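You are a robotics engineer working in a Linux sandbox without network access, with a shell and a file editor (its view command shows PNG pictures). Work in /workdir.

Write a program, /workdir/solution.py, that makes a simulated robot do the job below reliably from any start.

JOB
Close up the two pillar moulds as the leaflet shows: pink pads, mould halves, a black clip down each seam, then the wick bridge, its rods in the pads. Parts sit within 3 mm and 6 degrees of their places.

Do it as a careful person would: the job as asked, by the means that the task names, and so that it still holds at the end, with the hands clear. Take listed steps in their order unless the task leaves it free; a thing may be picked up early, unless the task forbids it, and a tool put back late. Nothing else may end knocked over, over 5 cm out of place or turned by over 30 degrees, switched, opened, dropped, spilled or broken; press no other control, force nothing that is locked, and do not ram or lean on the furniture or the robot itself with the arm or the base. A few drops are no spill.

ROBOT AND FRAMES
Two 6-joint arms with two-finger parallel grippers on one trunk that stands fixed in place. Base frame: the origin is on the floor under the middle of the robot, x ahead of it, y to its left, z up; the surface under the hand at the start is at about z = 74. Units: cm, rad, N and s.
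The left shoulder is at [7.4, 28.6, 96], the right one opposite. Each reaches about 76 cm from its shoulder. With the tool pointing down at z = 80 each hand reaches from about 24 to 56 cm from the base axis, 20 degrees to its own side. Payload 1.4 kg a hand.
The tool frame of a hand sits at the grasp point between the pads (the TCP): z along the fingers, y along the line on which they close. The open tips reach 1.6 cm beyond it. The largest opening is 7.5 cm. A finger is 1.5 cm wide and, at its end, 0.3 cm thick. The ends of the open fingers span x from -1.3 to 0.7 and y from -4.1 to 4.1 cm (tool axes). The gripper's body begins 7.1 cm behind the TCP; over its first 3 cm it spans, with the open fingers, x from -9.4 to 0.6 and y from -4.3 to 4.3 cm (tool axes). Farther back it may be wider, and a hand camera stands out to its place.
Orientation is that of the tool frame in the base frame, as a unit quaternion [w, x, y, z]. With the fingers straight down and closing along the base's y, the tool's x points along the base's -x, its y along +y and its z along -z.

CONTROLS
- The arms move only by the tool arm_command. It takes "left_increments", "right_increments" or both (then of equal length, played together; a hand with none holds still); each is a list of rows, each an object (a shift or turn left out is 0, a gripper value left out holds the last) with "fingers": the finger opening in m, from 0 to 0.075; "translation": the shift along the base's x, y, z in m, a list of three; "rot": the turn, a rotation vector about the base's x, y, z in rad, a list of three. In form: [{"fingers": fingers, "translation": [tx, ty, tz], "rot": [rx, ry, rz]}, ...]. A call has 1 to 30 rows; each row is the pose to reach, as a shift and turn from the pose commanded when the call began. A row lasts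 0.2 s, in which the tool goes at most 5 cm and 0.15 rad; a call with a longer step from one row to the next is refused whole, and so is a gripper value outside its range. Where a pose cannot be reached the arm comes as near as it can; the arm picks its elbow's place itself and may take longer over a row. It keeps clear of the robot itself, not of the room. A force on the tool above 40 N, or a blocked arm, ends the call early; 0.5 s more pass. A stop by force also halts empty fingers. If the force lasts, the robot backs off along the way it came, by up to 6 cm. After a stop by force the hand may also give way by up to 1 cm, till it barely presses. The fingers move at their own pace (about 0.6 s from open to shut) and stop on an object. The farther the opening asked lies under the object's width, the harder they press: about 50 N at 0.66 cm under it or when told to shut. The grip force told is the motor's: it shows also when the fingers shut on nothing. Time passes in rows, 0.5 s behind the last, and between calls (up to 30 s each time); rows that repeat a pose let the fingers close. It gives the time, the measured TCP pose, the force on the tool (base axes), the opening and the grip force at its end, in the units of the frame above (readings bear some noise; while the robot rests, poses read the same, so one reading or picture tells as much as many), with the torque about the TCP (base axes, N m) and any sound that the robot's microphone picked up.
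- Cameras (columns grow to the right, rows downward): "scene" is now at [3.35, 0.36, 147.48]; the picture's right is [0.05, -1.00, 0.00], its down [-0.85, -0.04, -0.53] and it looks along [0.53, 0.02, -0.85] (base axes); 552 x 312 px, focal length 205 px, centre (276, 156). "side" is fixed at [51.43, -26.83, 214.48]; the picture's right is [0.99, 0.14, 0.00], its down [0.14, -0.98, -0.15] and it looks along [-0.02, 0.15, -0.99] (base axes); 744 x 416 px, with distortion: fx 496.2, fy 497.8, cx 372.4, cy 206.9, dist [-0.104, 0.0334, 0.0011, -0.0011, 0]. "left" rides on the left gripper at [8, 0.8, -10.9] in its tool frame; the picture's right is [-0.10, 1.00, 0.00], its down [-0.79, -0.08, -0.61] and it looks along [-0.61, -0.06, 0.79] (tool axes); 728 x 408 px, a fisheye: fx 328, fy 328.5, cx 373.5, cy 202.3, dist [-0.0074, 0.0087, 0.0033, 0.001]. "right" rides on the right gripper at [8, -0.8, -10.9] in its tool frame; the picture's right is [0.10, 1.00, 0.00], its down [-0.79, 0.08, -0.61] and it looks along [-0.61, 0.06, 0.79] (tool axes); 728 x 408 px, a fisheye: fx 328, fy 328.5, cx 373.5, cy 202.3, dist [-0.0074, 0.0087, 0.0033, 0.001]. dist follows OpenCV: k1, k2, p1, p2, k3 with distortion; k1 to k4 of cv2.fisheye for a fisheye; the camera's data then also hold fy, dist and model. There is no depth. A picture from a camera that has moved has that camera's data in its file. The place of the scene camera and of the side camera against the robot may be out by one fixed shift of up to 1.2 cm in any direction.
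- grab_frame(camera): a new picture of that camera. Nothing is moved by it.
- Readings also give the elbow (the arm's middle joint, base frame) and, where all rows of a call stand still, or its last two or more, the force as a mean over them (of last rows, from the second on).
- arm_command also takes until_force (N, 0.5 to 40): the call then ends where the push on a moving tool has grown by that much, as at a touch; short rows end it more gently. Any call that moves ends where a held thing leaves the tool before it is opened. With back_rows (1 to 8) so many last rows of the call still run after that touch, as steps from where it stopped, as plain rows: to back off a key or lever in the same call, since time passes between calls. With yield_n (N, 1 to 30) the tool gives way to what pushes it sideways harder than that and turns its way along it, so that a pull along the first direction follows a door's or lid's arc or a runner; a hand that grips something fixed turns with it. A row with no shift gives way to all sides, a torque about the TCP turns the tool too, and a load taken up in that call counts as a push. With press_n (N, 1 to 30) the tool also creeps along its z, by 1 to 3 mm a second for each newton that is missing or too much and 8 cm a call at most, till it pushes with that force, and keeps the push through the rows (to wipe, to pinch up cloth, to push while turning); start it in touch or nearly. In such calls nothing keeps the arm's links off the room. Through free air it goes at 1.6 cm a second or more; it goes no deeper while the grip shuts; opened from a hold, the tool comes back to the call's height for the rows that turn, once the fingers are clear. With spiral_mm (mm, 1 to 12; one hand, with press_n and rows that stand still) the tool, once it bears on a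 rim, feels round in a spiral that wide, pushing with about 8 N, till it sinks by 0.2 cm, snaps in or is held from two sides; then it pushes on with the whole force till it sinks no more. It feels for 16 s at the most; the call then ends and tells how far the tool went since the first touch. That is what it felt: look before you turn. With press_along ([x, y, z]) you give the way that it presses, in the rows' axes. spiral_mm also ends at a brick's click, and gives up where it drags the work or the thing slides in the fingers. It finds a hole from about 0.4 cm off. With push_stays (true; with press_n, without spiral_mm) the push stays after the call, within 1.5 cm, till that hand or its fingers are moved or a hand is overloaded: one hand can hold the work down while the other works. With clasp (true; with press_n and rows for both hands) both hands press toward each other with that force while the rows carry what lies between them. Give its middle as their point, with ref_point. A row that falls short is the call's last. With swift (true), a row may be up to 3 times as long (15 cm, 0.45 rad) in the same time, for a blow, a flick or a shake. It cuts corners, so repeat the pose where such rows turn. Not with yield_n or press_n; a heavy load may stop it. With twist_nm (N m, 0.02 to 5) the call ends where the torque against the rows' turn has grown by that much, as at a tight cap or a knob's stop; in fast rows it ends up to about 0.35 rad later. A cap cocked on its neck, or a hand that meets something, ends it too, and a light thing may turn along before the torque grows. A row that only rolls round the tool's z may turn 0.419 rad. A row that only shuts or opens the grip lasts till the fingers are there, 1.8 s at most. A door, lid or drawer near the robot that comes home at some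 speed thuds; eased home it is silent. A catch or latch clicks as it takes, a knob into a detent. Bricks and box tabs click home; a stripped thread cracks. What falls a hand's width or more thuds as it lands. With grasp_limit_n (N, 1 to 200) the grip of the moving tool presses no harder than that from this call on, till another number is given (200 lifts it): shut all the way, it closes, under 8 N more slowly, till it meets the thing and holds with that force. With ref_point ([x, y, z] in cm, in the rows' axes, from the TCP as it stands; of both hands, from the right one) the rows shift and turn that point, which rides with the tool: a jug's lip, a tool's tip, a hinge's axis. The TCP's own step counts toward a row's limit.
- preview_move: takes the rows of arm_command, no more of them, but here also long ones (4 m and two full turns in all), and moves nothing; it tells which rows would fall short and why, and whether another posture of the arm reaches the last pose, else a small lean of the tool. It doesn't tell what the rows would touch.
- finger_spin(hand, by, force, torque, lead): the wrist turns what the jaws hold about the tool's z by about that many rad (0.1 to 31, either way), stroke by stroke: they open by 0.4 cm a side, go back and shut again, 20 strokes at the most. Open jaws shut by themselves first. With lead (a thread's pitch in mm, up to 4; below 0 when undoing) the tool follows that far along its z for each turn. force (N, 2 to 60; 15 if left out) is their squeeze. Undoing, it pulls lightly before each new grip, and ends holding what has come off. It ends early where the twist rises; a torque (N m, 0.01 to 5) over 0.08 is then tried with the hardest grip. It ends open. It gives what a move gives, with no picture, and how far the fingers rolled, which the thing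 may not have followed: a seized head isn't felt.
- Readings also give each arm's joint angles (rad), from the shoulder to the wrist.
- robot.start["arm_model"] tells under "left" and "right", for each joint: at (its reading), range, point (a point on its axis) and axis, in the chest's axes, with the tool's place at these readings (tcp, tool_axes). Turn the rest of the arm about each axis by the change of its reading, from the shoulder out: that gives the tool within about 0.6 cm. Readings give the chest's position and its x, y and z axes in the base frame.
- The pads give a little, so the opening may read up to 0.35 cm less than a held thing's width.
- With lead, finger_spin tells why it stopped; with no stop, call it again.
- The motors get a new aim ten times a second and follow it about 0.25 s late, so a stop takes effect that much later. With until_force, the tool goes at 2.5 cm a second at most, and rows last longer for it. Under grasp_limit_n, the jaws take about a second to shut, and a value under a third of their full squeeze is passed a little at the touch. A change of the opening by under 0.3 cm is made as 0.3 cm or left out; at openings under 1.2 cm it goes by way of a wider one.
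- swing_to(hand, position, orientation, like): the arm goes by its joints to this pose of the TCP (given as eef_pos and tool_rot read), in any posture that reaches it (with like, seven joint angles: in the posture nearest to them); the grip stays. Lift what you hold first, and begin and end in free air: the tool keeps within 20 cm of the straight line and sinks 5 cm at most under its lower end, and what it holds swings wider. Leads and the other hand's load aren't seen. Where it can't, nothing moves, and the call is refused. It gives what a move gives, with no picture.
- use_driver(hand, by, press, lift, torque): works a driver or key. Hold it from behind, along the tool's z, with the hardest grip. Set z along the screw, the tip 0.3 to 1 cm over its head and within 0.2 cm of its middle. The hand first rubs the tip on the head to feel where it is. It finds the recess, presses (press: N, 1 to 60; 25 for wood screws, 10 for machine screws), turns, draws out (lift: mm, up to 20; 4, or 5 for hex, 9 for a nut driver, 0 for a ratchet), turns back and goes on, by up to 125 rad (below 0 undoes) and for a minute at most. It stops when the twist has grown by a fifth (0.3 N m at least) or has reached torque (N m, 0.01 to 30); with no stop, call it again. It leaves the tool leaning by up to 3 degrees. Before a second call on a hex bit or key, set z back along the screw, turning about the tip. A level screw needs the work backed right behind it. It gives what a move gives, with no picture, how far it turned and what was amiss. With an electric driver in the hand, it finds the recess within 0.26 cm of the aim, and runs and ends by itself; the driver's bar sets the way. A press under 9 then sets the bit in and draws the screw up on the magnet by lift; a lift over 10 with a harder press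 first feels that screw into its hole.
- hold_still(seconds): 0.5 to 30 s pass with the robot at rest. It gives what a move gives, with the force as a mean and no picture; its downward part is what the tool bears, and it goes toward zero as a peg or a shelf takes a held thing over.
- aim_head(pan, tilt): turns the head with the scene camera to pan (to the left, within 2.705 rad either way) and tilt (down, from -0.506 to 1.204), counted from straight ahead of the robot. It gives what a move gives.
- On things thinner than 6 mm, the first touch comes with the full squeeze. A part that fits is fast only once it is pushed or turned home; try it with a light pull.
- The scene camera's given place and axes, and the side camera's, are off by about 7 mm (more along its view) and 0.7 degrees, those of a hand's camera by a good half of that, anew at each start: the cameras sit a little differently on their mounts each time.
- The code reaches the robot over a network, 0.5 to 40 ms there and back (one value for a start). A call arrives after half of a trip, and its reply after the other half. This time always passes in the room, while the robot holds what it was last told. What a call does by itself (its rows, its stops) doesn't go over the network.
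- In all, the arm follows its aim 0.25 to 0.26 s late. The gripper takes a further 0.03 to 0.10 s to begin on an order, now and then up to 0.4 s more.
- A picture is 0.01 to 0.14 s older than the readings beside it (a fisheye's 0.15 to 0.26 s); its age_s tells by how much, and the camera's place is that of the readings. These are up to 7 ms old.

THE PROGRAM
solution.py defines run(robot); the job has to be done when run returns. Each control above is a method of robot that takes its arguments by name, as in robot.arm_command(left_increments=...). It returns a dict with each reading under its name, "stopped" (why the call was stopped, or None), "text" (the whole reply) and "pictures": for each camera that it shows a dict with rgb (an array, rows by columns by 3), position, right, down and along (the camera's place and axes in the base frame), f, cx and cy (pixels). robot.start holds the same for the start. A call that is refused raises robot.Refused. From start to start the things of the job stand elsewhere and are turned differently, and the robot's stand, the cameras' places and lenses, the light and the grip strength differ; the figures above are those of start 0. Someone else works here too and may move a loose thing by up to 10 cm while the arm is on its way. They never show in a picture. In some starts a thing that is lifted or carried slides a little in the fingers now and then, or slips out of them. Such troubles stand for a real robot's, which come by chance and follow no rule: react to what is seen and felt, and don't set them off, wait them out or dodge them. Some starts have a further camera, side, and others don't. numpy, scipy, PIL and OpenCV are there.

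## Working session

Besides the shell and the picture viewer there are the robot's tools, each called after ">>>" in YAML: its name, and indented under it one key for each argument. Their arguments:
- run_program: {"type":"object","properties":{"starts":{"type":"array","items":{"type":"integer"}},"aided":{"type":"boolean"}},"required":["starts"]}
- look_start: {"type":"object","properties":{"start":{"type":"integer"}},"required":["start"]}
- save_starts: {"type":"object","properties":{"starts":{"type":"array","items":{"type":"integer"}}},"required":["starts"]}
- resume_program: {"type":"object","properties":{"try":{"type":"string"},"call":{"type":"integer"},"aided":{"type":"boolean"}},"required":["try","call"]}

Start 0 reads:
clock: 0.0
left_eef_pos: [26.75, 5.4, 95.86]
left_tool_rot: [-0.001, 0.002, 1.0, -0.003]
left_wrist_force: [-0.3, 0.0, -1.6]
left_torque: [-0.02, -0.01, 0.0]
left_gripper_width: 7.51
left_grip_force: 0.0
left_joint angles: [0.773, 0.305, 0.0, 1.557, 1.278, 1.566, 0.77]
left_elbow: [13.11, 23.11, 121.18]
right_eef_pos: [32.57, -22.3, 99.91]
right_tool_rot: [0.002, 0.0, 1.0, 0.003]
right_wrist_force: [0.3, -0.3, 0.5]
right_torque: [-0.01, -0.03, -0.02]
right_gripper_width: 7.51
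right_grip_force: 0.0
right_joint angles: [0.241, 0.178, 0.0, 1.555, 1.403, 1.567, 0.241]
right_elbow: [12.5, -28.4, 122.0]
chest position: [0.0, -0.01, 95.99]
chest axes: [[1.0, -0.0004, 0.0], [0.0004, 1.0, 0.0], [0.0, 0.0, 1.0]]
head pan, tilt: [0.045, 1.012]
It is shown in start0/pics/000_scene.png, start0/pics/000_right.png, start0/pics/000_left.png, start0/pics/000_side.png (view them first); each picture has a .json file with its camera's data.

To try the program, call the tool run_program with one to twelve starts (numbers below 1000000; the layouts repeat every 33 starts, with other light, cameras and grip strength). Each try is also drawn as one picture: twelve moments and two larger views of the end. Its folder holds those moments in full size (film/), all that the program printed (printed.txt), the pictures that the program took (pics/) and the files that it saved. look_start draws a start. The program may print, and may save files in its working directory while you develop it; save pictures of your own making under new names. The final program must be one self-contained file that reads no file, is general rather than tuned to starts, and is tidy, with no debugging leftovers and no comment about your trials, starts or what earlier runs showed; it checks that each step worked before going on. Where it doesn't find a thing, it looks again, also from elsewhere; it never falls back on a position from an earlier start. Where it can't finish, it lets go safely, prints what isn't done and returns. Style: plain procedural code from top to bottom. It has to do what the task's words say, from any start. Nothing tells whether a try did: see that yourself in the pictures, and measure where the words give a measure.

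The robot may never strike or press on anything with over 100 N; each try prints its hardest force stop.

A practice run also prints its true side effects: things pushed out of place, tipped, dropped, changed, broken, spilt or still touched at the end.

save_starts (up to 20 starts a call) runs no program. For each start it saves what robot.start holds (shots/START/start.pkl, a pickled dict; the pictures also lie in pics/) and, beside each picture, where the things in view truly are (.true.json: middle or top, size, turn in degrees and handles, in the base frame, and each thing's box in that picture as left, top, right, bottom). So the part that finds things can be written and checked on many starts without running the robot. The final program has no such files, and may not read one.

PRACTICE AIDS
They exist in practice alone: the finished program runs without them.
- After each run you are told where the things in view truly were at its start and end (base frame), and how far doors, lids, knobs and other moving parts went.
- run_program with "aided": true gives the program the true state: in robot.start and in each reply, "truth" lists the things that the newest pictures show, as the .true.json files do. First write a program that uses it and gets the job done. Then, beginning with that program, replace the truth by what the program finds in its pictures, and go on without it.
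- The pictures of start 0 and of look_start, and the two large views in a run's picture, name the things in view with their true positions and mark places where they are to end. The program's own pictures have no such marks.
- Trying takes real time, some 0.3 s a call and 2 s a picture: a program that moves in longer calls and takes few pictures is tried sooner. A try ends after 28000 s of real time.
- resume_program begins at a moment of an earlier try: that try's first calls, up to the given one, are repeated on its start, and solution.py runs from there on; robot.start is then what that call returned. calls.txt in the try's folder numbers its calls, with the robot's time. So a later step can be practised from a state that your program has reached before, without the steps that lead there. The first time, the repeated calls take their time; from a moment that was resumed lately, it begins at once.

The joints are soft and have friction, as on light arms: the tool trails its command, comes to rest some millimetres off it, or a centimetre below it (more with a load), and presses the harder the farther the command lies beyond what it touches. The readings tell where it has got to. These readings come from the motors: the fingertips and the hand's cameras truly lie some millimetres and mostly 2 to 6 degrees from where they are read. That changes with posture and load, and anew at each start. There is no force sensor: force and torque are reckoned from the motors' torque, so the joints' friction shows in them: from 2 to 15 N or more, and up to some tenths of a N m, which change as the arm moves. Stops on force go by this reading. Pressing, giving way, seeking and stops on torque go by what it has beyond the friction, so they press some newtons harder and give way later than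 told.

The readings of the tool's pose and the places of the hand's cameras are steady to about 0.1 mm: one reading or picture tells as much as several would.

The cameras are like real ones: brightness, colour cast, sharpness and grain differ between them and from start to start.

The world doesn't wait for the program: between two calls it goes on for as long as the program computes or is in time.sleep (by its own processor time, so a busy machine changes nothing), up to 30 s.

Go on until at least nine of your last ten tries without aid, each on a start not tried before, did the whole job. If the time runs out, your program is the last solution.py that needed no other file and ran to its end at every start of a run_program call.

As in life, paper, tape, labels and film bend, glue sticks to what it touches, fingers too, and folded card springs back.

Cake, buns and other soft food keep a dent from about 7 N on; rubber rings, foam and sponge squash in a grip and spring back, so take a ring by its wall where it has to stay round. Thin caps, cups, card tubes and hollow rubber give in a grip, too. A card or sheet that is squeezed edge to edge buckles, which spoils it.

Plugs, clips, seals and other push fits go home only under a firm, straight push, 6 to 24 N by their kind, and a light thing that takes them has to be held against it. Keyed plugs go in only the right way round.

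```bash
cd /workdir; ls -laR . | head -50; for f in start0/pics/*.json; do echo $f; cat $f; echo; done; nproc; python3 -c "import cv2,numpy,scipy;print(cv2.__version__,numpy.__version__,scipy.__version__)"
```

```text
.:
total 16
drwxr-xr-x  4 agent agent 4096 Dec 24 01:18 .
drwxr-xr-x 22 root  root  4096 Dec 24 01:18 ..
drwxr-xr-x  2 agent agent 4096 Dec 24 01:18 pics
drwxr-xr-x  3 agent agent 4096 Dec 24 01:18 start0

./pics:
total 8
drwxr-xr-x 2 agent agent 4096 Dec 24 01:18 .
drwxr-xr-x 4 agent agent 4096 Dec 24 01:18 ..

./start0:
total 12
drwxr-xr-x 3 agent agent 4096 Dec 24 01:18 .
drwxr-xr-x 4 agent agent 4096 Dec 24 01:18 ..
drwxr-xr-x 2 agent agent 4096 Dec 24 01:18 pics

./start0/pics:
total 1388
drwxr-xr-x 2 agent agent   4096 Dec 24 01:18 .
drwxr-xr-x 3 agent agent   4096 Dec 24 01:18 ..
-rw-r--r-- 1 agent agent    271 Jan  1  1970 000_left.json
-rw-r--r-- 1 agent agent 366223 Jan  1  1970 000_left.png
-rw-r--r-- 1 agent agent    271 Jan  1  1970 000_right.json
-rw-r--r-- 1 agent agent 398972 Jan  1  1970 000_right.png
-rw-r--r-- 1 agent agent    192 Jan  1  1970 000_scene.json
-rw-r--r-- 1 agent agent 227123 Jan  1  1970 000_scene.png
-rw-r--r-- 1 agent agent    273 Jan  1  1970 000_side.json
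-rw-r--r-- 1 agent agent 397223 Jan  1  1970 000_side.png
start0/pics/000_left.json
{"position": [18.69, 6.32, 106.85], "right": [0.103, 0.9947, -0.0056], "down": [0.7879, -0.0782, 0.6109], "along": [0.6072, -0.0673, -0.7917], "f": 328.0, "cx": 373.5, "cy": 202.3, "fy": 328.5, "dist": [-0.0074, 0.0087, 0.0033, 0.001], "model": "fisheye", "age_s": 0.262}
start0/pics/000_right.json
{"position": [24.51, -23.11, 110.78], "right": [-0.0962, 0.9953, 0.0037], "down": [0.7851, 0.0736, 0.6149], "along": [0.6118, 0.062, -0.7886], "f": 328.0, "cx": 373.5, "cy": 202.3, "fy": 328.5, "dist": [-0.0074, 0.0087, 0.0033, 0.001], "model": "fisheye", "age_s": 0.227}
start0/pics/000_scene.json
{"position": [3.35, 0.36, 147.48], "right": [0.0453, -0.999, 0.0], "down": [-0.8474, -0.0384, -0.5295], "along": [0.5289, 0.024, -0.8483], "f": 204.7, "cx": 276.0, "cy": 156.0, "age_s": 0.042}
start0/pics/000_side.json
{"position": [51.43, -26.83, 214.48], "right": [0.9896, 0.1436, 0.0], "down": [0.1419, -0.9778, -0.1543], "along": [-0.0222, 0.1527, -0.988], "f": 496.2, "cx": 372.4, "cy": 206.9, "fy": 497.8, "dist": [-0.104, 0.0334, 0.0011, -0.0011, 0], "model": "radial", "age_s": 0.074}
2
4.12.0 2.3.5 1.16.1
```

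View /workdir/start0/pics/000_scene.png

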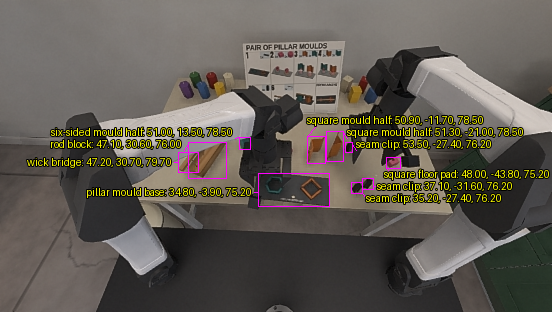

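View /workdir/start0/pics/000_right.png

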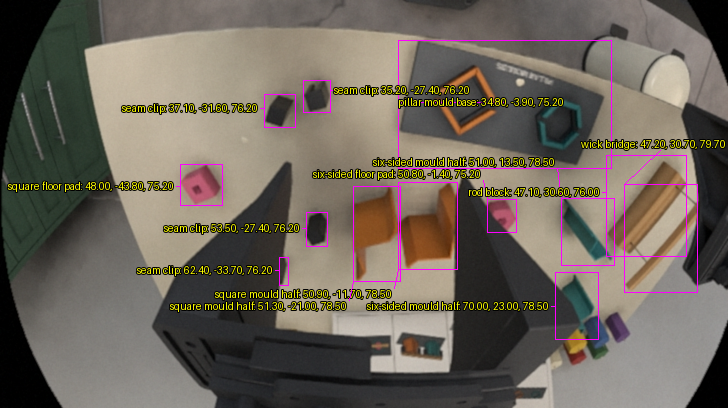

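View /workdir/start0/pics/000_left.png

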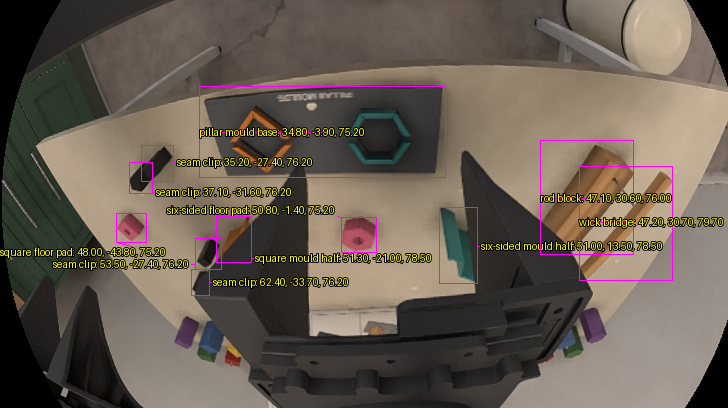

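View /workdir/start0/pics/000_side.png

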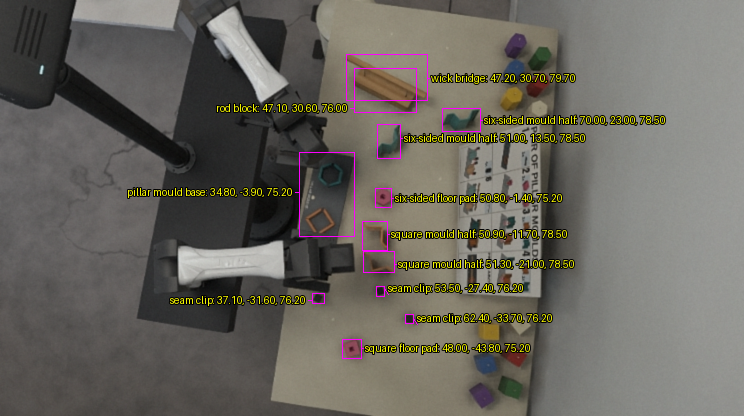

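>>> save_starts:
  starts: [0,1,2,3,4,5,6,7,8,9,10,11,12,13,14,15,16,17,18,19]

```text
shots/0: start.pkl, pics/000_scene.true.json, pics/000_right.true.json, pics/000_left.true.json, pics/000_side.true.json
shots/1: start.pkl, pics/000_scene.true.json, pics/000_right.true.json, pics/000_left.true.json, pics/000_side.true.json
shots/2: start.pkl, pics/000_scene.true.json, pics/000_right.true.json, pics/000_left.true.json, pics/000_side.true.json
shots/3: start.pkl, pics/000_scene.true.json, pics/000_right.true.json, pics/000_left.true.json, pics/000_side.true.json
shots/4: start.pkl, pics/000_scene.true.json, pics/000_right.true.json, pics/000_left.true.json, pics/000_side.true.json
shots/5: start.pkl, pics/000_scene.true.json, pics/000_right.true.json, pics/000_left.true.json, pics/000_side.true.json
shots/6: start.pkl, pics/000_scene.true.json, pics/000_right.true.json, pics/000_left.true.json, pics/000_side.true.json
shots/7: start.pkl, pics/000_scene.true.json, pics/000_right.true.json, pics/000_left.true.json, pics/000_side.true.json
shots/8: start.pkl, pics/000_scene.true.json, pics/000_right.true.json, pics/000_left.true.json, pics/000_side.true.json
shots/9: start.pkl, pics/000_scene.true.json, pics/000_right.true.json, pics/000_left.true.json, pics/000_side.true.json
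shots/10: start.pkl, pics/000_scene.true.json, pics/000_right.true.json, pics/000_left.true.json, pics/000_side.true.json
shots/11: start.pkl, pics/000_scene.true.json, pics/000_right.true.json, pics/000_left.true.json, pics/000_side.true.json
shots/12: start.pkl, pics/000_scene.true.json, pics/000_right.true.json, pics/000_left.true.json, pics/000_side.true.json
shots/13: start.pkl, pics/000_scene.true.json, pics/000_right.true.json, pics/000_left.true.json, pics/000_side.true.json
shots/14: start.pkl, pics/000_scene.true.json, pics/000_right.true.json, pics/000_left.true.json, pics/000_side.true.json
shots/15: start.pkl, pics/000_scene.true.json, pics/000_right.true.json, pics/000_left.true.json, pics/000_side.true.json
shots/16: start.pkl, pics/000_scene.true.json, pics/000_right.true.json, pics/000_left.true.json, pics/000_side.true.json
shots/17: start.pkl, pics/000_scene.true.json, pics/000_right.true.json, pics/000_left.true.json, pics/000_side.true.json
shots/18: start.pkl, pics/000_scene.true.json, pics/000_right.true.json, pics/000_left.true.json, pics/000_side.true.json
shots/19: start.pkl, pics/000_scene.true.json, pics/000_right.true.json, pics/000_left.true.json, pics/000_side.true.json
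```

>>> look_start:
  start: 1

```text
clock: 0.0
left_eef_pos: [27.3, 1.7, 95.81]
left_tool_rot: [0.003, 0.002, 1.0, 0.0]
left_wrist_force: [0.3, 0.7, 0.1]
left_torque: [0.01, -0.01, 0.0]
left_gripper_width: 7.51
left_grip_force: 0.0
left_joint angles: [0.836, 0.426, 0.0, 1.393, 1.319, 1.574, 0.833]
left_elbow: [14.6, 20.39, 120.0]
right_eef_pos: [31.12, -35.73, 95.76]
right_tool_rot: [-0.008, -0.003, 1.0, 0.004]
right_wrist_force: [-0.8, 0.2, -0.7]
right_torque: [-0.03, 0.0, -0.01]
right_gripper_width: 7.51
right_grip_force: 0.0
right_joint angles: [-0.192, 0.127, 0.0, 1.782, 1.248, 1.567, -0.197]
right_elbow: [11.29, -30.99, 122.17]
chest position: [0.0, -0.01, 96.0]
chest axes: [[1.0, 0.0, 0.0], [0.0, 1.0, 0.0], [0.0, 0.0, 1.0]]
head pan, tilt: [-0.393, 0.934]
pictures: runs/002_start1/pics/000_scene.png, runs/002_start1/pics/000_right.png, runs/002_start1/pics/000_left.png, runs/002_start1/pics/000_side.png
```

```bash
cd /workdir; ls shots/0 shots/0/pics; cat shots/0/pics/000_side.true.json; echo; python3 -c "
import pickle
d=pickle.load(open('shots/0/start.pkl','rb'))
for k,v in d.items():
    if k=='pictures':
        for c,p in v.items(): print(c,{a:(b if a!='rgb' else b.shape) for a,b in p.items()})
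    else: print(k,':',v)
"
```

```text
shots/0:
pics
start.pkl

shots/0/pics:
000_left.json
000_left.png
000_left.true.json
000_right.json
000_right.png
000_right.true.json
000_scene.json
000_scene.png
000_scene.true.json
000_side.json
000_side.png
000_side.true.json
{"time_s": 0.0, "things": [{"name": "pillar mould base", "centre": [34.8, -3.9, 75.2], "size": [27.0, 11.0, 2.4], "yaw": -94.0, "tilt": 0, "foot_top_z": [74.0, 76.4], "box": [299, 152, 354, 236]}, {"name": "six-sided floor pad", "centre": [50.8, -1.4, 75.2], "size": [5.0, 4.3, 2.5], "yaw": -18.0, "tilt": 0, "foot_top_z": [74.0, 76.5], "box": [375, 188, 391, 207]}, {"name": "six-sided mould half", "centre": [51.0, 13.5, 78.5], "size": [9.4, 2.5, 9.0], "yaw": -123.0, "tilt": 0, "foot_top_z": [74.0, 83.0], "box": [377, 124, 400, 158]}, {"name": "six-sided mould half", "centre": [70.0, 23.0, 78.5], "size": [9.4, 2.5, 9.0], "yaw": -162.0, "tilt": 0, "foot_top_z": [74.0, 83.0], "box": [442, 108, 480, 131]}, {"name": "square floor pad", "centre": [48.0, -43.8, 75.2], "size": [5.5, 5.5, 2.5], "yaw": -21.0, "tilt": 0, "foot_top_z": [74.0, 76.5], "box": [342, 339, 361, 358]}, {"name": "square mould half", "centre": [50.9, -11.7, 78.5], "size": [9.4, 3.2, 9.0], "yaw": -39.0, "tilt": 0, "foot_top_z": [74.0, 83.0], "box": [362, 221, 387, 250]}, {"name": "square mould half", "centre": [51.3, -21.0, 78.5], "size": [9.4, 3.2, 9.0], "yaw": 156.0, "tilt": 0, "foot_top_z": [74.0, 83.0], "box": [363, 251, 394, 272]}, {"name": "seam clip", "centre": [35.2, -27.4, 76.2], "size": [2.0, 1.9, 4.4], "yaw": 19.0, "tilt": 0, "foot_top_z": [74.0, 78.4]}, {"name": "seam clip", "centre": [37.1, -31.6, 76.2], "size": [2.0, 1.9, 4.4], "yaw": 72.0, "tilt": 0, "foot_top_z": [74.0, 78.4], "box": [312, 293, 324, 303]}, {"name": "seam clip", "centre":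 [53.5, -27.4, 76.2], "size": [2.0, 1.9, 4.4], "yaw": 117.0, "tilt": 0, "foot_top_z": [74.0, 78.4], "box": [376, 286, 384, 296]}, {"name": "seam clip", "centre": [62.4, -33.7, 76.2], "size": [2.0, 1.9, 4.4], "yaw": 99.0, "tilt": 0, "foot_top_z": [74.0, 78.4], "box": [405, 314, 413, 323]}, {"name": "wick bridge", "centre": [47.2, 30.7, 79.7], "size": [24.8, 1.6, 10.3], "yaw": -20.0, "tilt": 2, "foot_top_z": [74.6, 84.9], "box": [346, 54, 427, 100]}, {"name": "rod block", "centre": [47.1, 30.6, 76.0], "size": [17.6, 5.6, 4.0], "yaw": -20.0, "tilt": 0, "foot_top_z": [74.0, 78.0], "box": [354, 68, 416, 112]}]}
stopped : None
text : clock: 0.0
left_eef_pos: [26.75, 5.4, 95.86]
left_tool_rot: [-0.001, 0.002, 1.0, -0.003]
left_wrist_force: [-0.3, 0.0, -1.6]
left_torque: [-0.02, -0.01, 0.0]
left_gripper_width: 7.51
left_grip_force: 0.0
left_joint angles: [0.773, 0.305, 0.0, 1.557, 1.278, 1.566, 0.77]
left_elbow: [13.11, 23.11, 121.18]
right_eef_pos: [32.57, -22.3, 99.91]
right_tool_rot: [0.002, 0.0, 1.0, 0.003]
right_wrist_force: [0.3, -0.3, 0.5]
right_torque: [-0.01, -0.03, -0.02]
right_gripper_width: 7.51
right_grip_force: 0.0
right_joint angles: [0.241, 0.178, 0.0, 1.555, 1.403, 1.567, 0.241]
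right_elbow: [12.5, -28.4, 122.0]
chest position: [0.0, -0.01, 95.99]
chest axes: [[1.0, -0.0004, 0.0], [0.0004, 1.0, 0.0], [0.0, 0.0, 1.0]]
head pan, tilt: [0.045, 1.012]
clock : 0.0
left_eef_pos : [26.75, 5.4, 95.86]
left_tool_rot : [-0.001, 0.002, 1.0, -0.003]
left_wrist_force : [-0.3, 0.0, -1.6]
left_torque : [-0.02, -0.01, 0.0]
left_gripper_width : 7.51
left_grip_force : 0.0
left_joint angles : [0.773, 0.305, 0.0, 1.557, 1.278, 1.566, 0.77]
left_elbow : [13.11, 23.11, 121.18]
right_eef_pos : [32.57, -22.3, 99.91]
right_tool_rot : [0.002, 0.0, 1.0, 0.003]
right_wrist_force : [0.3, -0.3, 0.5]
right_torque : [-0.01, -0.03, -0.02]
right_gripper_width : 7.51
right_grip_force : 0.0
right_joint angles : [0.241, 0.178, 0.0, 1.555, 1.403, 1.567, 0.241]
right_elbow : [12.5, -28.4, 122.0]
chest position : [0.0, -0.01, 95.99]
chest axes : [[1.0, -0.0004, 0.0], [0.0004, 1.0, 0.0], [0.0, 0.0, 1.0]]
head pan, tilt : [0.045, 1.012]
scene {'position': array([  3.35,   0.36, 147.48]), 'right': array([ 0.0453, -0.999 ,  0.    ]), 'down': array([-0.8474, -0.0384, -0.5295]), 'along': array([ 0.5289,  0.024 , -0.8483]), 'f': 204.7, 'cx': 276.0, 'cy': 156.0, 'age_s': 0.042, 'rgb': (312, 552, 3)}
right {'position': array([ 24.51, -23.11, 110.78]), 'right': array([-0.0962,  0.9953,  0.0037]), 'down': array([0.7851, 0.0736, 0.6149]), 'along': array([ 0.6118,  0.062 , -0.7886]), 'f': 328.0, 'cx': 373.5, 'cy': 202.3, 'fy': 328.5, 'dist': array([-0.0074,  0.0087,  0.0033,  0.001 ]), 'model': 'fisheye', 'age_s': 0.227, 'rgb': (408, 728, 3)}
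left {'position': array([ 18.69,   6.32, 106.85]), 'right': array([ 0.103 ,  0.9947, -0.0056]), 'down': array([ 0.7879, -0.0782,  0.6109]), 'along': array([ 0.6072, -0.0673, -0.7917]), 'f': 328.0, 'cx': 373.5, 'cy': 202.3, 'fy': 328.5, 'dist': array([-0.0074,  0.0087,  0.0033,  0.001 ]), 'model': 'fisheye', 'age_s': 0.262, 'rgb': (408, 728, 3)}
side {'position': array([ 51.43, -26.83, 214.48]), 'right': array([0.9896, 0.1436, 0.    ]), 'down': array([ 0.1419, -0.9778, -0.1543]), 'along': array([-0.0222,  0.1527, -0.988 ]), 'f': 496.2, 'cx': 372.4, 'cy': 206.9, 'fy': 497.8, 'dist': array([-0.104 ,  0.0334,  0.0011, -0.0011,  0.    ]), 'model': 'radial', 'age_s': 0.074, 'rgb': (416, 744, 3)}
arm_model : {'left': {'at': [0.77283, 0.30526, 0.0, 1.55718, 1.27706, 1.56626, 0.76882], 'range': [[-2.58309, 3.01942], [-1.53589, 2.05949], [0.0, 0.0], [0.03491, 3.05433], [-1.53589, 1.53589], [0.03491, 3.10669], [-2.05949, 2.05949]], 'point': [[6.0, 30.0, -4.09], [7.43, 28.6, 0.0], [7.43, 28.6, 0.0], [13.11, 23.06, 25.18], [31.15, 5.48, 23.89], [33.99, 2.71, 16.49], [31.15, 5.45, 12.96]], 'axis': [[0.0, 0.0, -1.0], [0.6981, 0.716, 0.0], [0.0, 0.0, 0.0], [0.6981, 0.716, 0.0], [0.6981, 0.716, 0.0], [0.716, -0.6981, 0.0022], [0.0016, 0.0049, 1.0]], 'slides': [False, False, False, False, False, False, False], 'tcp': [26.73, 5.4, -0.14], 'tool_axes': [[-1.0, 0.0039, 0.0016], [0.0039, 1.0, -0.0049], [-0.0016, -0.0049, -1.0]]}, 'right': {'at': [0.2412, 0.17802, 0.0, 1.55526, 1.40394, 1.56678, 0.24086], 'range': [[-2.58309, 3.01942], [-1.53589, 2.05949], [0.0, 0.0], [0.03491, 3.05433], [-1.53589, 1.53589], [0.03491, 3.10669], [-2.05949, 2.05949]], 'point': [[6.0, -30.0, -4.09], [7.94, -29.52, 0.0], [7.94, -29.52, 0.0], [12.48, -28.4, 25.98], [36.9, -22.4, 27.94], [40.77, -21.45, 20.56], [36.94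, -22.37, 17.01]], 'axis': [[0.0, 0.0, 1.0], [-0.2389, 0.9711, 0.0], [0.0, 0.0, 0.0], [-0.2389, 0.9711, 0.0], [-0.2389, 0.9711, 0.0], [-0.971, -0.2389, -0.0043], [0.0032, 0.0049, -1.0]], 'slides': [False, False, False, False, False, False, False], 'tcp': [32.59, -22.31, 3.9], 'tool_axes': [[-1.0, -0.0003, -0.0032], [-0.0003, 1.0, 0.0049], [0.0032, 0.0049, -1.0]]}}
```

>>> save_starts:
  starts: [20,21,22,23,24,25,26,27,28,29,30,31,32,33,34,35,36,37,38,39]

```text
shots/20: start.pkl, pics/000_scene.true.json, pics/000_right.true.json, pics/000_left.true.json, pics/000_side.true.json
shots/21: start.pkl, pics/000_scene.true.json, pics/000_right.true.json, pics/000_left.true.json, pics/000_side.true.json
shots/22: start.pkl, pics/000_scene.true.json, pics/000_right.true.json, pics/000_left.true.json, pics/000_side.true.json
shots/23: start.pkl, pics/000_scene.true.json, pics/000_right.true.json, pics/000_left.true.json, pics/000_side.true.json
shots/24: start.pkl, pics/000_scene.true.json, pics/000_right.true.json, pics/000_left.true.json, pics/000_side.true.json
shots/25: start.pkl, pics/000_scene.true.json, pics/000_right.true.json, pics/000_left.true.json, pics/000_side.true.json
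shots/26: start.pkl, pics/000_scene.true.json, pics/000_right.true.json, pics/000_left.true.json, pics/000_side.true.json
shots/27: start.pkl, pics/000_scene.true.json, pics/000_right.true.json, pics/000_left.true.json, pics/000_side.true.json
shots/28: start.pkl, pics/000_scene.true.json, pics/000_right.true.json, pics/000_left.true.json, pics/000_side.true.json
shots/29: start.pkl, pics/000_scene.true.json, pics/000_right.true.json, pics/000_left.true.json, pics/000_side.true.json
shots/30: start.pkl, pics/000_scene.true.json, pics/000_right.true.json, pics/000_left.true.json, pics/000_side.true.json
shots/31: start.pkl, pics/000_scene.true.json, pics/000_right.true.json, pics/000_left.true.json, pics/000_side.true.json
shots/32: start.pkl, pics/000_scene.true.json, pics/000_right.true.json, pics/000_left.true.json, pics/000_side.true.json
shots/33: start.pkl, pics/000_scene.true.json, pics/000_right.true.json, pics/000_left.true.json, pics/000_side.true.json
shots/34: start.pkl, pics/000_scene.true.json, pics/000_right.true.json, pics/000_left.true.json, pics/000_side.true.json
shots/35: start.pkl, pics/000_scene.true.json, pics/000_right.true.json, pics/000_left.true.json, pics/000_side.true.json
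shots/36: start.pkl, pics/000_scene.true.json, pics/000_right.true.json, pics/000_left.true.json, pics/000_side.true.json
shots/37: start.pkl, pics/000_scene.true.json, pics/000_right.true.json, pics/000_left.true.json, pics/000_side.true.json
shots/38: start.pkl, pics/000_scene.true.json, pics/000_right.true.json, pics/000_left.true.json, pics/000_side.true.json
shots/39: start.pkl, pics/000_scene.true.json, pics/000_right.true.json, pics/000_left.true.json, pics/000_side.true.json
```

View /workdir/runs/002_start1/pics/000_side.png

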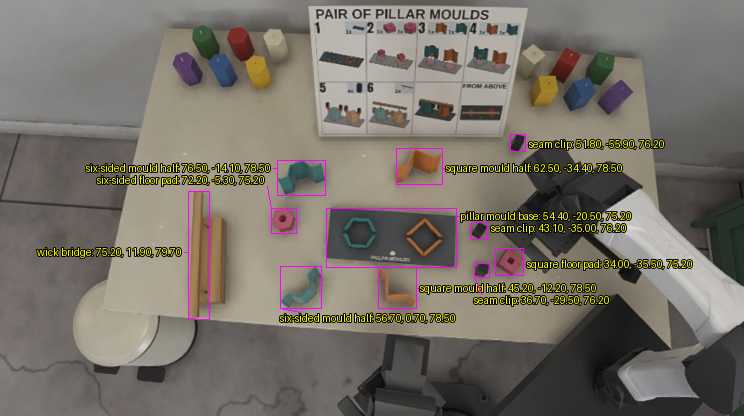

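```bash
cd /workdir; mkdir -p dev; cat > dev/lay.py <<'E'
import json,glob,pickle,numpy as np
def things(s):
    out={}
    for f in glob.glob(f'/workdir/shots/{s}/pics/*.true.json'):
        for t in json.load(open(f))['things']:
            out[(t['name'],tuple(t['centre']))]=t
    return sorted(out.values(),key=lambda t:t['name'])
if __name__=='__main__':
  for s in range(40):
    d=pickle.load(open(f'/workdir/shots/{s}/start.pkl','rb'))
    print('==',s,d['left_eef_pos'],d['right_eef_pos'],d['head pan, tilt'],d['chest position'],'side',d['pictures']['side']['position'] if 'side' in d['pictures'] else None)
    print('   ','; '.join(f"{t['name'].replace('six-sided','6').replace('square','4').replace('mould ','').replace('floor ','').replace('seam ','').replace('pillar ','')} {t['centre'][0]:.0f},{t['centre'][1]:.0f} {t['yaw']:.0f}" for t in things(s)))
E
python3 dev/lay.py
```

```text
== 0 [26.75, 5.4, 95.86] [32.57, -22.3, 99.91] [0.045, 1.012] [0.0, -0.01, 95.99] side [ 51.43 -26.83 214.48]
    base 35,-4 -94; rod block 47,31 -20; clip 35,-27 19; clip 37,-32 72; clip 54,-27 117; clip 62,-34 99; 6 pad 51,-1 -18; 6 half 51,14 -123; 6 half 70,23 -162; 4 pad 48,-44 -21; 4 half 51,-12 -39; 4 half 51,-21 156; wick bridge 47,31 -20
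== 1 [27.3, 1.7, 95.81] [31.12, -35.73, 95.76] [-0.393, 0.934] [0.0, -0.01, 96.0] side [ 37.86  -0.86 179.14]
    base 54,-20 -135; clip 29,-56 -39; clip 37,-30 37; clip 52,-56 33; clip 43,-35 17; 6 pad 72,-5 3; 6 half 57,1 95; 6 half 76,-14 -110; 4 pad 34,-36 150; 4 half 62,-34 -113; 4 half 45,-12 5; wick bridge 75,12 -37
== 2 [25.45, 9.73, 102.31] [30.79, -13.07, 100.56] [0.091, 1.044] [0.02, 0.01, 96.01] side [ 67.78  16.37 168.15]
    base 40,-0 22; rod block 43,36 0; clip 34,-23 40; clip 53,-28 85; clip 49,-23 178; clip 28,-23 -34; 6 pad 34,19 99; 6 half 49,19 -23; 6 half 60,22 -60; 4 pad 41,-29 -9; 4 half 52,-16 5; 4 half 41,-17 168; wick bridge 43,36 0
== 3 [30.64, 38.24, 95.68] [30.16, -25.32, 98.65] [-0.079, 1.065] [-0.0, -0.01, 96.01] side [ 13.12 -19.24 185.24]
    base 46,-20 88; rod block 46,24 0; clip 37,-13 108; clip 48,-40 143; clip 37,-42 75; clip 39,-50 -104; 6 pad 39,11 -44; 6 half 47,11 -92; 6 half 51,32 -163; 4 pad 29,-24 -49; 4 half 64,-54 105; 4 half 62,-41 -154; wick bridge 46,24 0
== 4 [32.14, 22.92, 95.78] [28.41, -43.2, 101.08] [0.086, 1.197] [0.0, -0.02, 95.99] side [ 28.96   6.2  184.61]
    base 55,12 49; rod block 44,47 -14; clip 69,-9 -116; clip 73,-18 -34; clip 50,-8 35; clip 43,-11 166; 6 pad 36,23 -137; 6 half 62,32 -122; 6 half 37,33 -62; 4 pad 36,7 -25; 4 half 37,-24 -84; 4 half 58,-12 -156; wick bridge 44,48 -14
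== 5 [30.53, 13.63, 95.83] [34.19, -19.59, 95.81] [-0.087, 1.098] [0.01, -0.0, 96.01] side [ 55.04   4.27 179.81]
    leaflet 71,-3 -91; base 37,1 72; rod block 43,37 0; clip 50,-29 55; clip 22,-28 -45; clip 53,-24 -140; clip 37,-46 3; 6 pad 23,8 -34; 6 half 38,23 -115; 6 half 54,20 -41; 4 pad 22,-7 124; 4 half 50,-40 -102; 4 half 54,-10 -55; wick bridge 43,37 0
== 6 [35.07, 18.01, 95.84] [26.41, -45.93, 95.72] [-0.03, 1.161] [-0.01, 0.0, 95.99] side [ 22.98 -20.86 183.36]
    base 47,11 3; rod block 54,47 -4; clip 45,-42 111; clip 46,-8 -82; clip 40,-30 146; clip 33,-24 8; 6 pad 39,26 55; 6 half 38,40 -144; 6 half 62,27 35; 4 pad 62,-22 -86; 4 half 35,-13 53; 4 half 55,-14 0; wick bridge 54,47 -4
== 7 [27.18, 2.98, 95.89] [28.01, -27.69, 98.87] [-0.147, 0.997] [-0.01, -0.0, 96.0] side [ 36.16   1.28 186.31]
    base 50,-10 -178; clip 58,-42 -176; clip 47,-22 -128; clip 53,-40 -120; clip 56,-34 -99; 6 pad 59,21 -143; 6 half 59,6 -76; 6 half 48,3 -67; 4 pad 73,-14 46; 4 half 40,-52 149; 4 half 57,-24 63; wick bridge 62,36 -5
== 8 [33.9, 19.8, 95.9] [26.82, -45.34, 98.05] [0.274, 1.073] [0.01, 0.01, 96.0] side [ 31.15  32.6  182.21]
    base 49,6 -172; rod block 55,49 7; clip 47,-6 -100; clip 60,-10 23; clip 43,-20 -151; clip 56,-35 -78; 6 pad 54,28 179; 6 half 71,17 -67; 6 half 48,20 161; 4 pad 42,-11 179; 4 half 56,-21 3; 4 half 68,-2 108; wick bridge 55,49 7
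== 9 [28.1, 43.58, 95.57] [29.71, -15.26, 98.54] [0.195, 1.089] [0.01, 0.01, 96.0] side [ 62.33  10.28 220.07]
    base 38,6 -83; rod block 30,40 12; clip 34,-42 -2; clip 50,-5 -52; clip 46,-32 -69; clip 39,-14 -129; 6 pad 52,39 32; 6 half 35,55 -55; 6 half 36,27 -24; 4 pad 25,-13 -98; 4 half 52,19 -147; 4 half 25,-30 99; wick bridge 30,40 12
== 10 [34.59, 19.25, 95.85] [34.93, -18.32, 95.83] [0.216, 1.094] [0.01, -0.01, 96.0] side [ 51.1   -2.58 215.23]
    leaflet 76,6 -87; base 51,9 -75; rod block 41,41 -24; clip 42,-33 80; clip 29,-10 150; clip 63,-24 35; clip 27,-19 -165; 6 pad 24,41 -141; 6 half 32,19 172; 6 half 48,31 -7; 4 pad 29,3 -147; 4 half 37,-12 167; 4 half 55,-19 128; wick bridge 41,41 -24; yellow 4 pillar 74,-24 -39
== 11 [27.24, 1.05, 95.95] [30.75, -24.82, 95.83] [0.049, 1.127] [0.01, 0.01, 96.0] side [ 44.77  33.89 216.86]
    leaflet 65,2 -84; base 37,-3 -82; rod block 43,38 -32; clip 18,-29 -83; clip 27,-34 156; clip 32,-24 -35; clip 53,-29 -69; 6 pad 24,19 22; 6 half 21,0 35; 6 half 37,20 -167; 4 pad 44,-24 139; 4 half 24,-23 70; 4 half 47,-44 -163; wick bridge 44,38 -32; yellow 4 pillar 69,-34 -39
== 12 [31.97, 9.85, 95.84] [32.44, -22.46, 95.87] [0.08, 1.11] [0.01, 0.01, 96.0] side [ 69.79   7.29 178.54]
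    base 37,10 47; rod block 41,46 9; clip 45,-29 112; clip 39,-27 -46; clip 54,-38 -68; clip 53,-0 -171; 6 pad 43,32 159; 6 half 62,25 42; 6 half 57,11 -70; 4 pad 29,-13 71; 4 half 49,-11 85; 4 half 52,-20 11; wick bridge 41,46 9
== 13 [26.35, 7.01, 98.35] [29.08, -56.31, 95.9] [-0.232, 1.105] [0.01, -0.0, 96.01] side [ 59.31  -6.14 184.39]
    base 43,-5 35; rod block 34,30 20; clip 30,-29 166; clip 29,-57 -178; clip 52,-26 -154; clip 47,-42 -59; 6 pad 43,13 107; 6 half 53,16 -162; 6 half 53,31 42; 4 pad 42,-36 85; 4 half 40,-24 -176; 4 half 64,-35 48; wick bridge 34,30 20
== 14 [32.75, 22.17, 98.2] [32.41, -8.06, 95.81] [-0.058, 1.1] [-0.02, -0.0, 96.0] side [ 44.3  -13.42 215.48]
    leaflet 69,4 -91; base 35,7 131; rod block 44,42 -2; clip 51,-5 115; clip 45,-32 -6; clip 51,1 -175; clip 37,-23 166; 6 pad 27,26 60; 6 half 53,9 -112; 6 half 50,32 121; 4 pad 53,-17 160; 4 half 36,-16 36; 4 half 24,-25 164; wick bridge 44,42 -2
== 15 [28.29, 43.53, 95.64] [29.15, -16.27, 99.69] [-0.061, 1.07] [0.0, 0.01, 96.01] side [ 50.11 -18.57 184.45]
    base 34,-6 -97; rod block 41,35 25; clip 26,-50 -134; clip 28,-31 8; clip 56,-6 61; clip 42,-23 -68; 6 pad 47,22 -173; 6 half 55,7 74; 6 half 36,23 166; 4 pad 47,9 -7; 4 half 59,-31 -24; 4 half 38,-34 -178; wick bridge 41,35 25
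== 16 [33.55, 20.62, 95.83] [28.42, -42.45, 95.42] [0.134, 0.915] [-0.01, 0.0, 96.0] side [ 20.08   8.   190.54]
    leaflet 77,26 -89; base 47,24 -74; clip 55,6 110; clip 49,-6 -33; clip 55,-9 68; clip 53,-14 128; 6 pad 31,43 -88; 6 half 46,46 154; 6 half 62,30 -109; 4 pad 32,-12 -66; 4 half 31,25 -125; 4 half 42,-26 -44; wick bridge 50,60 -19
== 17 [26.74, 5.47, 95.83] [34.23, -25.86, 95.86] [0.07, 1.011] [0.02, 0.01, 96.0] side [  8.97  26.14 218.41]
    base 45,-4 1; clip 53,-26 89; clip 63,-29 -25; clip 48,-14 -69; clip 33,-28 85; 6 pad 53,16 -11; 6 half 66,8 -70; 6 half 53,24 162; 4 pad 67,-20 157; 4 half 48,-27 110; 4 half 36,-38 143; wick bridge 52,45 28
== 18 [31.85, 10.46, 95.74] [29.4, -15.79, 100.9] [-0.014, 1.028] [-0.01, 0.01, 96.0] side [ 78.54  -5.13 178.85]
    base 48,8 -92; rod block 48,32 9; clip 40,-23 -9; clip 50,-24 167; clip 49,-38 156; clip 52,-44 82; 6 pad 35,9 -116; 6 half 54,-14 -65; 6 half 55,46 -166; 4 pad 61,9 44; 4 half 37,-14 147; 4 half 58,-28 98; wick bridge 48,33 9
== 19 [31.81, 9.99, 95.89] [26.2, -46.46, 95.75] [-0.126, 0.995] [-0.0, -0.0, 95.99] side [ 18.87  -3.39 184.14]
    base 52,5 -98; rod block 54,44 2; clip 53,-20 127; clip 43,-25 140; clip 38,-24 -18; clip 64,-20 -159; 6 pad 38,20 -10; 6 half 43,32 87; 6 half 53,27 142; 4 pad 34,4 -121; 4 half 53,-38 123; 4 half 45,-14 -173; wick bridge 54,44 2
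== 20 [26.78, 5.21, 98.16] [31.17, -24.15, 101.17] [-0.185, 1.073] [0.0, -0.01, 95.99] side [  6.07 -45.36 206.9 ]
    base 41,-9 -93; rod block 46,27 12; clip 25,-44 -33; clip 26,-32 -23; clip 41,-34 -163; clip 23,-49 61; 6 pad 26,-20 -136; 6 half 54,-2 -120; 6 half 52,15 6; 4 pad 55,-47 118; 4 half 33,-34 -115; 4 half 51,-20 93; wick bridge 46,28 12
== 21 [27.02, 4.23, 95.86] [31.03, -24.37, 101.35] [-0.033, 1.021] [0.02, -0.01, 96.01] side [ 15.71  18.41 177.68]
    base 46,5 -78; clip 60,-10 -166; clip 59,-29 116; clip 36,-22 -109; clip 54,-24 -43; 6 pad 47,28 82; 6 half 35,29 -162; 6 half 65,-1 60; 4 pad 39,-15 104; 4 half 52,-18 -169; 4 half 42,-35 78; wick bridge 52,40 4
== 22 [26.65, 6.47, 99.02] [31.18, -24.22, 95.88] [0.185, 1.122] [-0.0, -0.0, 96.0] side [ 58.67  -4.98 182.31]
    base 32,6 96; rod block 34,44 23; clip 45,-12 94; clip 21,-12 -15; clip 45,-30 74; clip 54,-40 51; 6 pad 25,31 26; 6 half 39,31 -28; 6 half 52,5 101; 4 pad 45,2 -94; 4 half 56,-19 142; 4 half 31,-20 32; wick bridge 34,44 23
== 23 [30.19, 14.48, 101.15] [26.19, -46.7, 97.84] [0.145, 1.03] [0.01, -0.0, 96.0] side [  9.97 -21.37 176.99]
    base 42,4 -93; rod block 38,41 -25; clip 35,-19 -69; clip 31,-14 -128; clip 60,-4 -179; clip 54,-33 123; 6 pad 30,0 154; 6 half 54,-6 -94; 6 half 55,11 32; 4 pad 40,-15 93; 4 half 32,-28 109; 4 half 52,-16 17; wick bridge 38,41 -25
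== 24 [31.86, 9.78, 95.87] [25.87, -46.28, 100.57] [0.222, 0.915] [-0.01, -0.01, 96.01] side [ 21.59 -13.27 183.05]
    base 39,9 -37; rod block 36,42 12; clip 52,-7 -17; clip 32,-12 -70; clip 43,-16 89; clip 54,-18 111; 6 pad 60,2 121; 6 half 63,27 86; 6 half 33,25 -5; 4 pad 44,-45 -143; 4 half 46,-20 -2; 4 half 46,-30 -40; wick bridge 36,42 12
== 25 [33.91, 20.12, 98.11] [29.25, -41.82, 95.56] [0.171, 0.99] [0.01, -0.0, 95.97] side [  8.57   9.82 217.7 ]
    base 57,17 -93; clip 44,-18 155; clip 48,-4 -53; clip 68,-2 124; clip 46,2 97; 6 pad 43,42 48; 6 half 42,22 179; 6 half 52,39 103; 4 pad 56,-25 20; 4 half 54,-15 -79; 4 half 62,-6 93; wick bridge 54,54 11
== 26 [26.76, 5.64, 95.83] [35.49, -22.85, 95.84] [0.087, 1.086] [-0.0, -0.01, 95.99] side [ 61.84 -20.52 179.21]
    base 34,4 -81; rod block 50,38 31; clip 27,-32 -159; clip 50,-10 -13; clip 49,-29 -75; clip 30,-41 -105; 6 pad 38,27 83; 6 half 52,-0 124; 6 half 51,20 45; 4 pad 60,-12 -65; 4 half 39,-19 -27; 4 half 41,-33 109; wick bridge 50,38 31
== 27 [31.96, 9.74, 95.86] [26.06, -46.71, 98.53] [-0.058, 1.014] [0.0, -0.0, 95.99] side [ 26.05  -4.45 186.66]
    base 51,4 -144; rod block 38,32 -24; clip 38,-33 -145; clip 48,-18 -105; clip 32,-27 -135; clip 58,-26 53; 6 pad 39,49 26; 6 half 52,20 178; 6 half 63,30 -39; 4 pad 32,-4 47; 4 half 51,-43 144; 4 half 33,-16 -94; wick bridge 38,32 -24
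== 28 [31.72, 10.15, 95.87] [28.78, -17.02, 99.38] [0.115, 1.049] [0.01, -0.01, 96.01] side [ 73.36   5.8  178.62]
    leaflet 74,4 -87; base 36,5 -78; rod block 52,44 -6; clip 41,-36 127; clip 38,-15 1; clip 35,-25 59; clip 47,-31 81; 6 pad 33,31 17; 6 half 48,32 148; 6 half 50,9 98; 4 pad 53,-20 -72; 4 half 55,-2 -173; 4 half 58,-29 -43; wick bridge 52,44 -6
== 29 [34.61, 18.98, 95.86] [25.17, -10.41, 101.81] [0.134, 1.096] [0.0, -0.01, 96.0] side [ 13.92 -18.4  181.38]
    leaflet 74,7 -91; base 34,8 80; rod block 46,39 -21; clip 41,-18 92; clip 64,-20 125; clip 36,-32 -163; clip 34,-27 -145; 6 pad 28,35 -129; 6 half 21,-3 -112; 6 half 53,26 -167; 4 pad 42,-42 46; 4 half 52,-11 156; 4 half 50,7 -102; wick bridge 46,39 -21
== 30 [26.72, 5.56, 100.73] [28.87, -16.83, 99.18] [0.009, 1.082] [0.01, -0.02, 95.99] side [ -0.94  32.56 208.2 ]
    base 37,-5 91; rod block 47,31 6; clip 22,-28 73; clip 34,-22 115; clip 23,-12 166; clip 42,-42 106; 6 pad 35,21 -165; 6 half 49,-6 -141; 6 half 50,12 -134; 4 pad 24,1 116; 4 half 32,-34 93; 4 half 55,-21 -85; wick bridge 47,31 6
== 31 [31.05, 11.67, 95.85] [31.21, -53.87, 95.87] [-0.208, 1.012] [-0.01, -0.01, 96.0] side [ 22.35 -36.66 178.3 ]
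    base 49,-1 16; rod block 52,29 -19; clip 40,-23 18; clip 37,-56 -3; clip 46,-13 36; clip 48,-53 -8; 6 pad 37,14 82; 6 half 48,18 83; 6 half 61,17 -69; 4 pad 59,-35 -175; 4 half 49,-41 11; 4 half 59,-19 102; wick bridge 52,30 -19
== 32 [30.59, 13.43, 95.83] [26.93, -45.32, 95.64] [-0.044, 0.979] [0.01, -0.0, 96.01] side [ 27.79   4.49 183.76]
    base 52,8 94; rod block 51,41 -2; clip 53,-21 -82; clip 42,-18 -44; clip 34,-22 2; clip 33,-13 141; 6 pad 34,6 -77; 6 half 34,27 51; 6 half 50,31 72; 4 pad 66,5 14; 4 half 54,-31 -30; 4 half 61,-13 159; wick bridge 52,41 -2
== 33 [26.72, 5.12, 95.77] [28.37, -17.61, 101.96] [-0.22, 0.92] [-0.02, 0.0, 96.01] side [ 16.04 -26.4  212.01]
    base 35,-4 -94; rod block 47,31 -20; clip 35,-27 19; clip 37,-32 72; clip 54,-27 117; clip 62,-34 99; 6 pad 51,-1 -18; 6 half 51,14 -123; 6 half 70,23 -162; 4 pad 48,-44 -21; 4 half 51,-12 -39; 4 half 51,-21 156; wick bridge 47,31 -20
== 34 [27.35, -0.66, 95.83] [27.71, -33.92, 100.73] [-0.4, 0.942] [-0.0, 0.01, 96.01] side [ 43.42  -3.84 180.17]
    base 54,-20 -135; clip 29,-56 -39; clip 37,-30 37; clip 52,-56 33; clip 43,-35 17; 6 pad 72,-5 3; 6 half 57,1 95; 6 half 76,-14 -110; 4 pad 34,-36 150; 4 half 62,-34 -113; 4 half 45,-12 5; wick bridge 75,12 -37
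== 35 [31.19, 11.7, 95.87] [35.88, -21.46, 95.83] [0.119, 1.147] [-0.01, -0.01, 95.99] side [  8.41  36.27 199.01]
    base 40,-0 22; rod block 43,36 0; clip 34,-23 40; clip 53,-28 85; clip 49,-23 178; clip 28,-23 -34; 6 pad 34,19 99; 6 half 49,19 -23; 6 half 60,22 -60; 4 pad 41,-29 -9; 4 half 52,-16 5; 4 half 41,-17 168; wick bridge 43,36 0
== 36 [30.7, 38.31, 95.7] [28.91, -26.73, 101.35] [-0.093, 1.052] [0.0, -0.01, 96.0] side [ 35.95 -20.   188.83]
    base 46,-20 88; rod block 46,24 0; clip 37,-13 108; clip 48,-40 143; clip 37,-42 75; clip 39,-50 -104; 6 pad 39,11 -44; 6 half 47,11 -92; 6 half 51,32 -163; 4 pad 29,-24 -49; 4 half 64,-54 105; 4 half 62,-41 -154; wick bridge 46,24 0
== 37 [34.74, 23.61, 95.82] [28.16, -43.09, 95.67] [0.51, 0.97] [0.01, 0.0, 96.0] side [  6.8   -2.64 214.51]
    base 55,12 49; rod block 44,47 -14; clip 69,-9 -116; clip 73,-18 -34; clip 50,-8 35; clip 43,-11 166; 6 pad 36,23 -137; 6 half 62,32 -122; 6 half 37,33 -62; 4 pad 36,7 -25; 4 half 37,-24 -84; 4 half 58,-12 -156; wick bridge 44,48 -14
== 38 [31.13, 12.33, 95.85] [34.66, -18.68, 95.83] [-0.016, 1.108] [-0.0, -0.0, 96.01] side [ 63.78   9.34 176.85]
    leaflet 71,-3 -91; base 37,1 72; rod block 43,37 0; clip 50,-29 55; clip 22,-28 -45; clip 53,-24 -140; clip 37,-46 3; 6 pad 23,8 -34; 6 half 38,23 -115; 6 half 54,20 -41; 4 pad 22,-7 124; 4 half 50,-40 -102; 4 half 54,-10 -55; wick bridge 43,37 0
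== 39 [25.94, 46.56, 98.15] [32.03, -9.62, 95.83] [-0.031, 0.958] [0.0, 0.02, 96.0] side [ 25.16 -28.13 180.25]
    base 47,11 3; rod block 54,47 -4; clip 45,-42 111; clip 46,-8 -82; clip 40,-30 146; clip 33,-24 8; 6 pad 39,26 55; 6 half 38,40 -144; 6 half 62,27 35; 4 pad 62,-22 -86; 4 half 35,-13 53; 4 half 55,-14 0; wick bridge 54,47 -4
```

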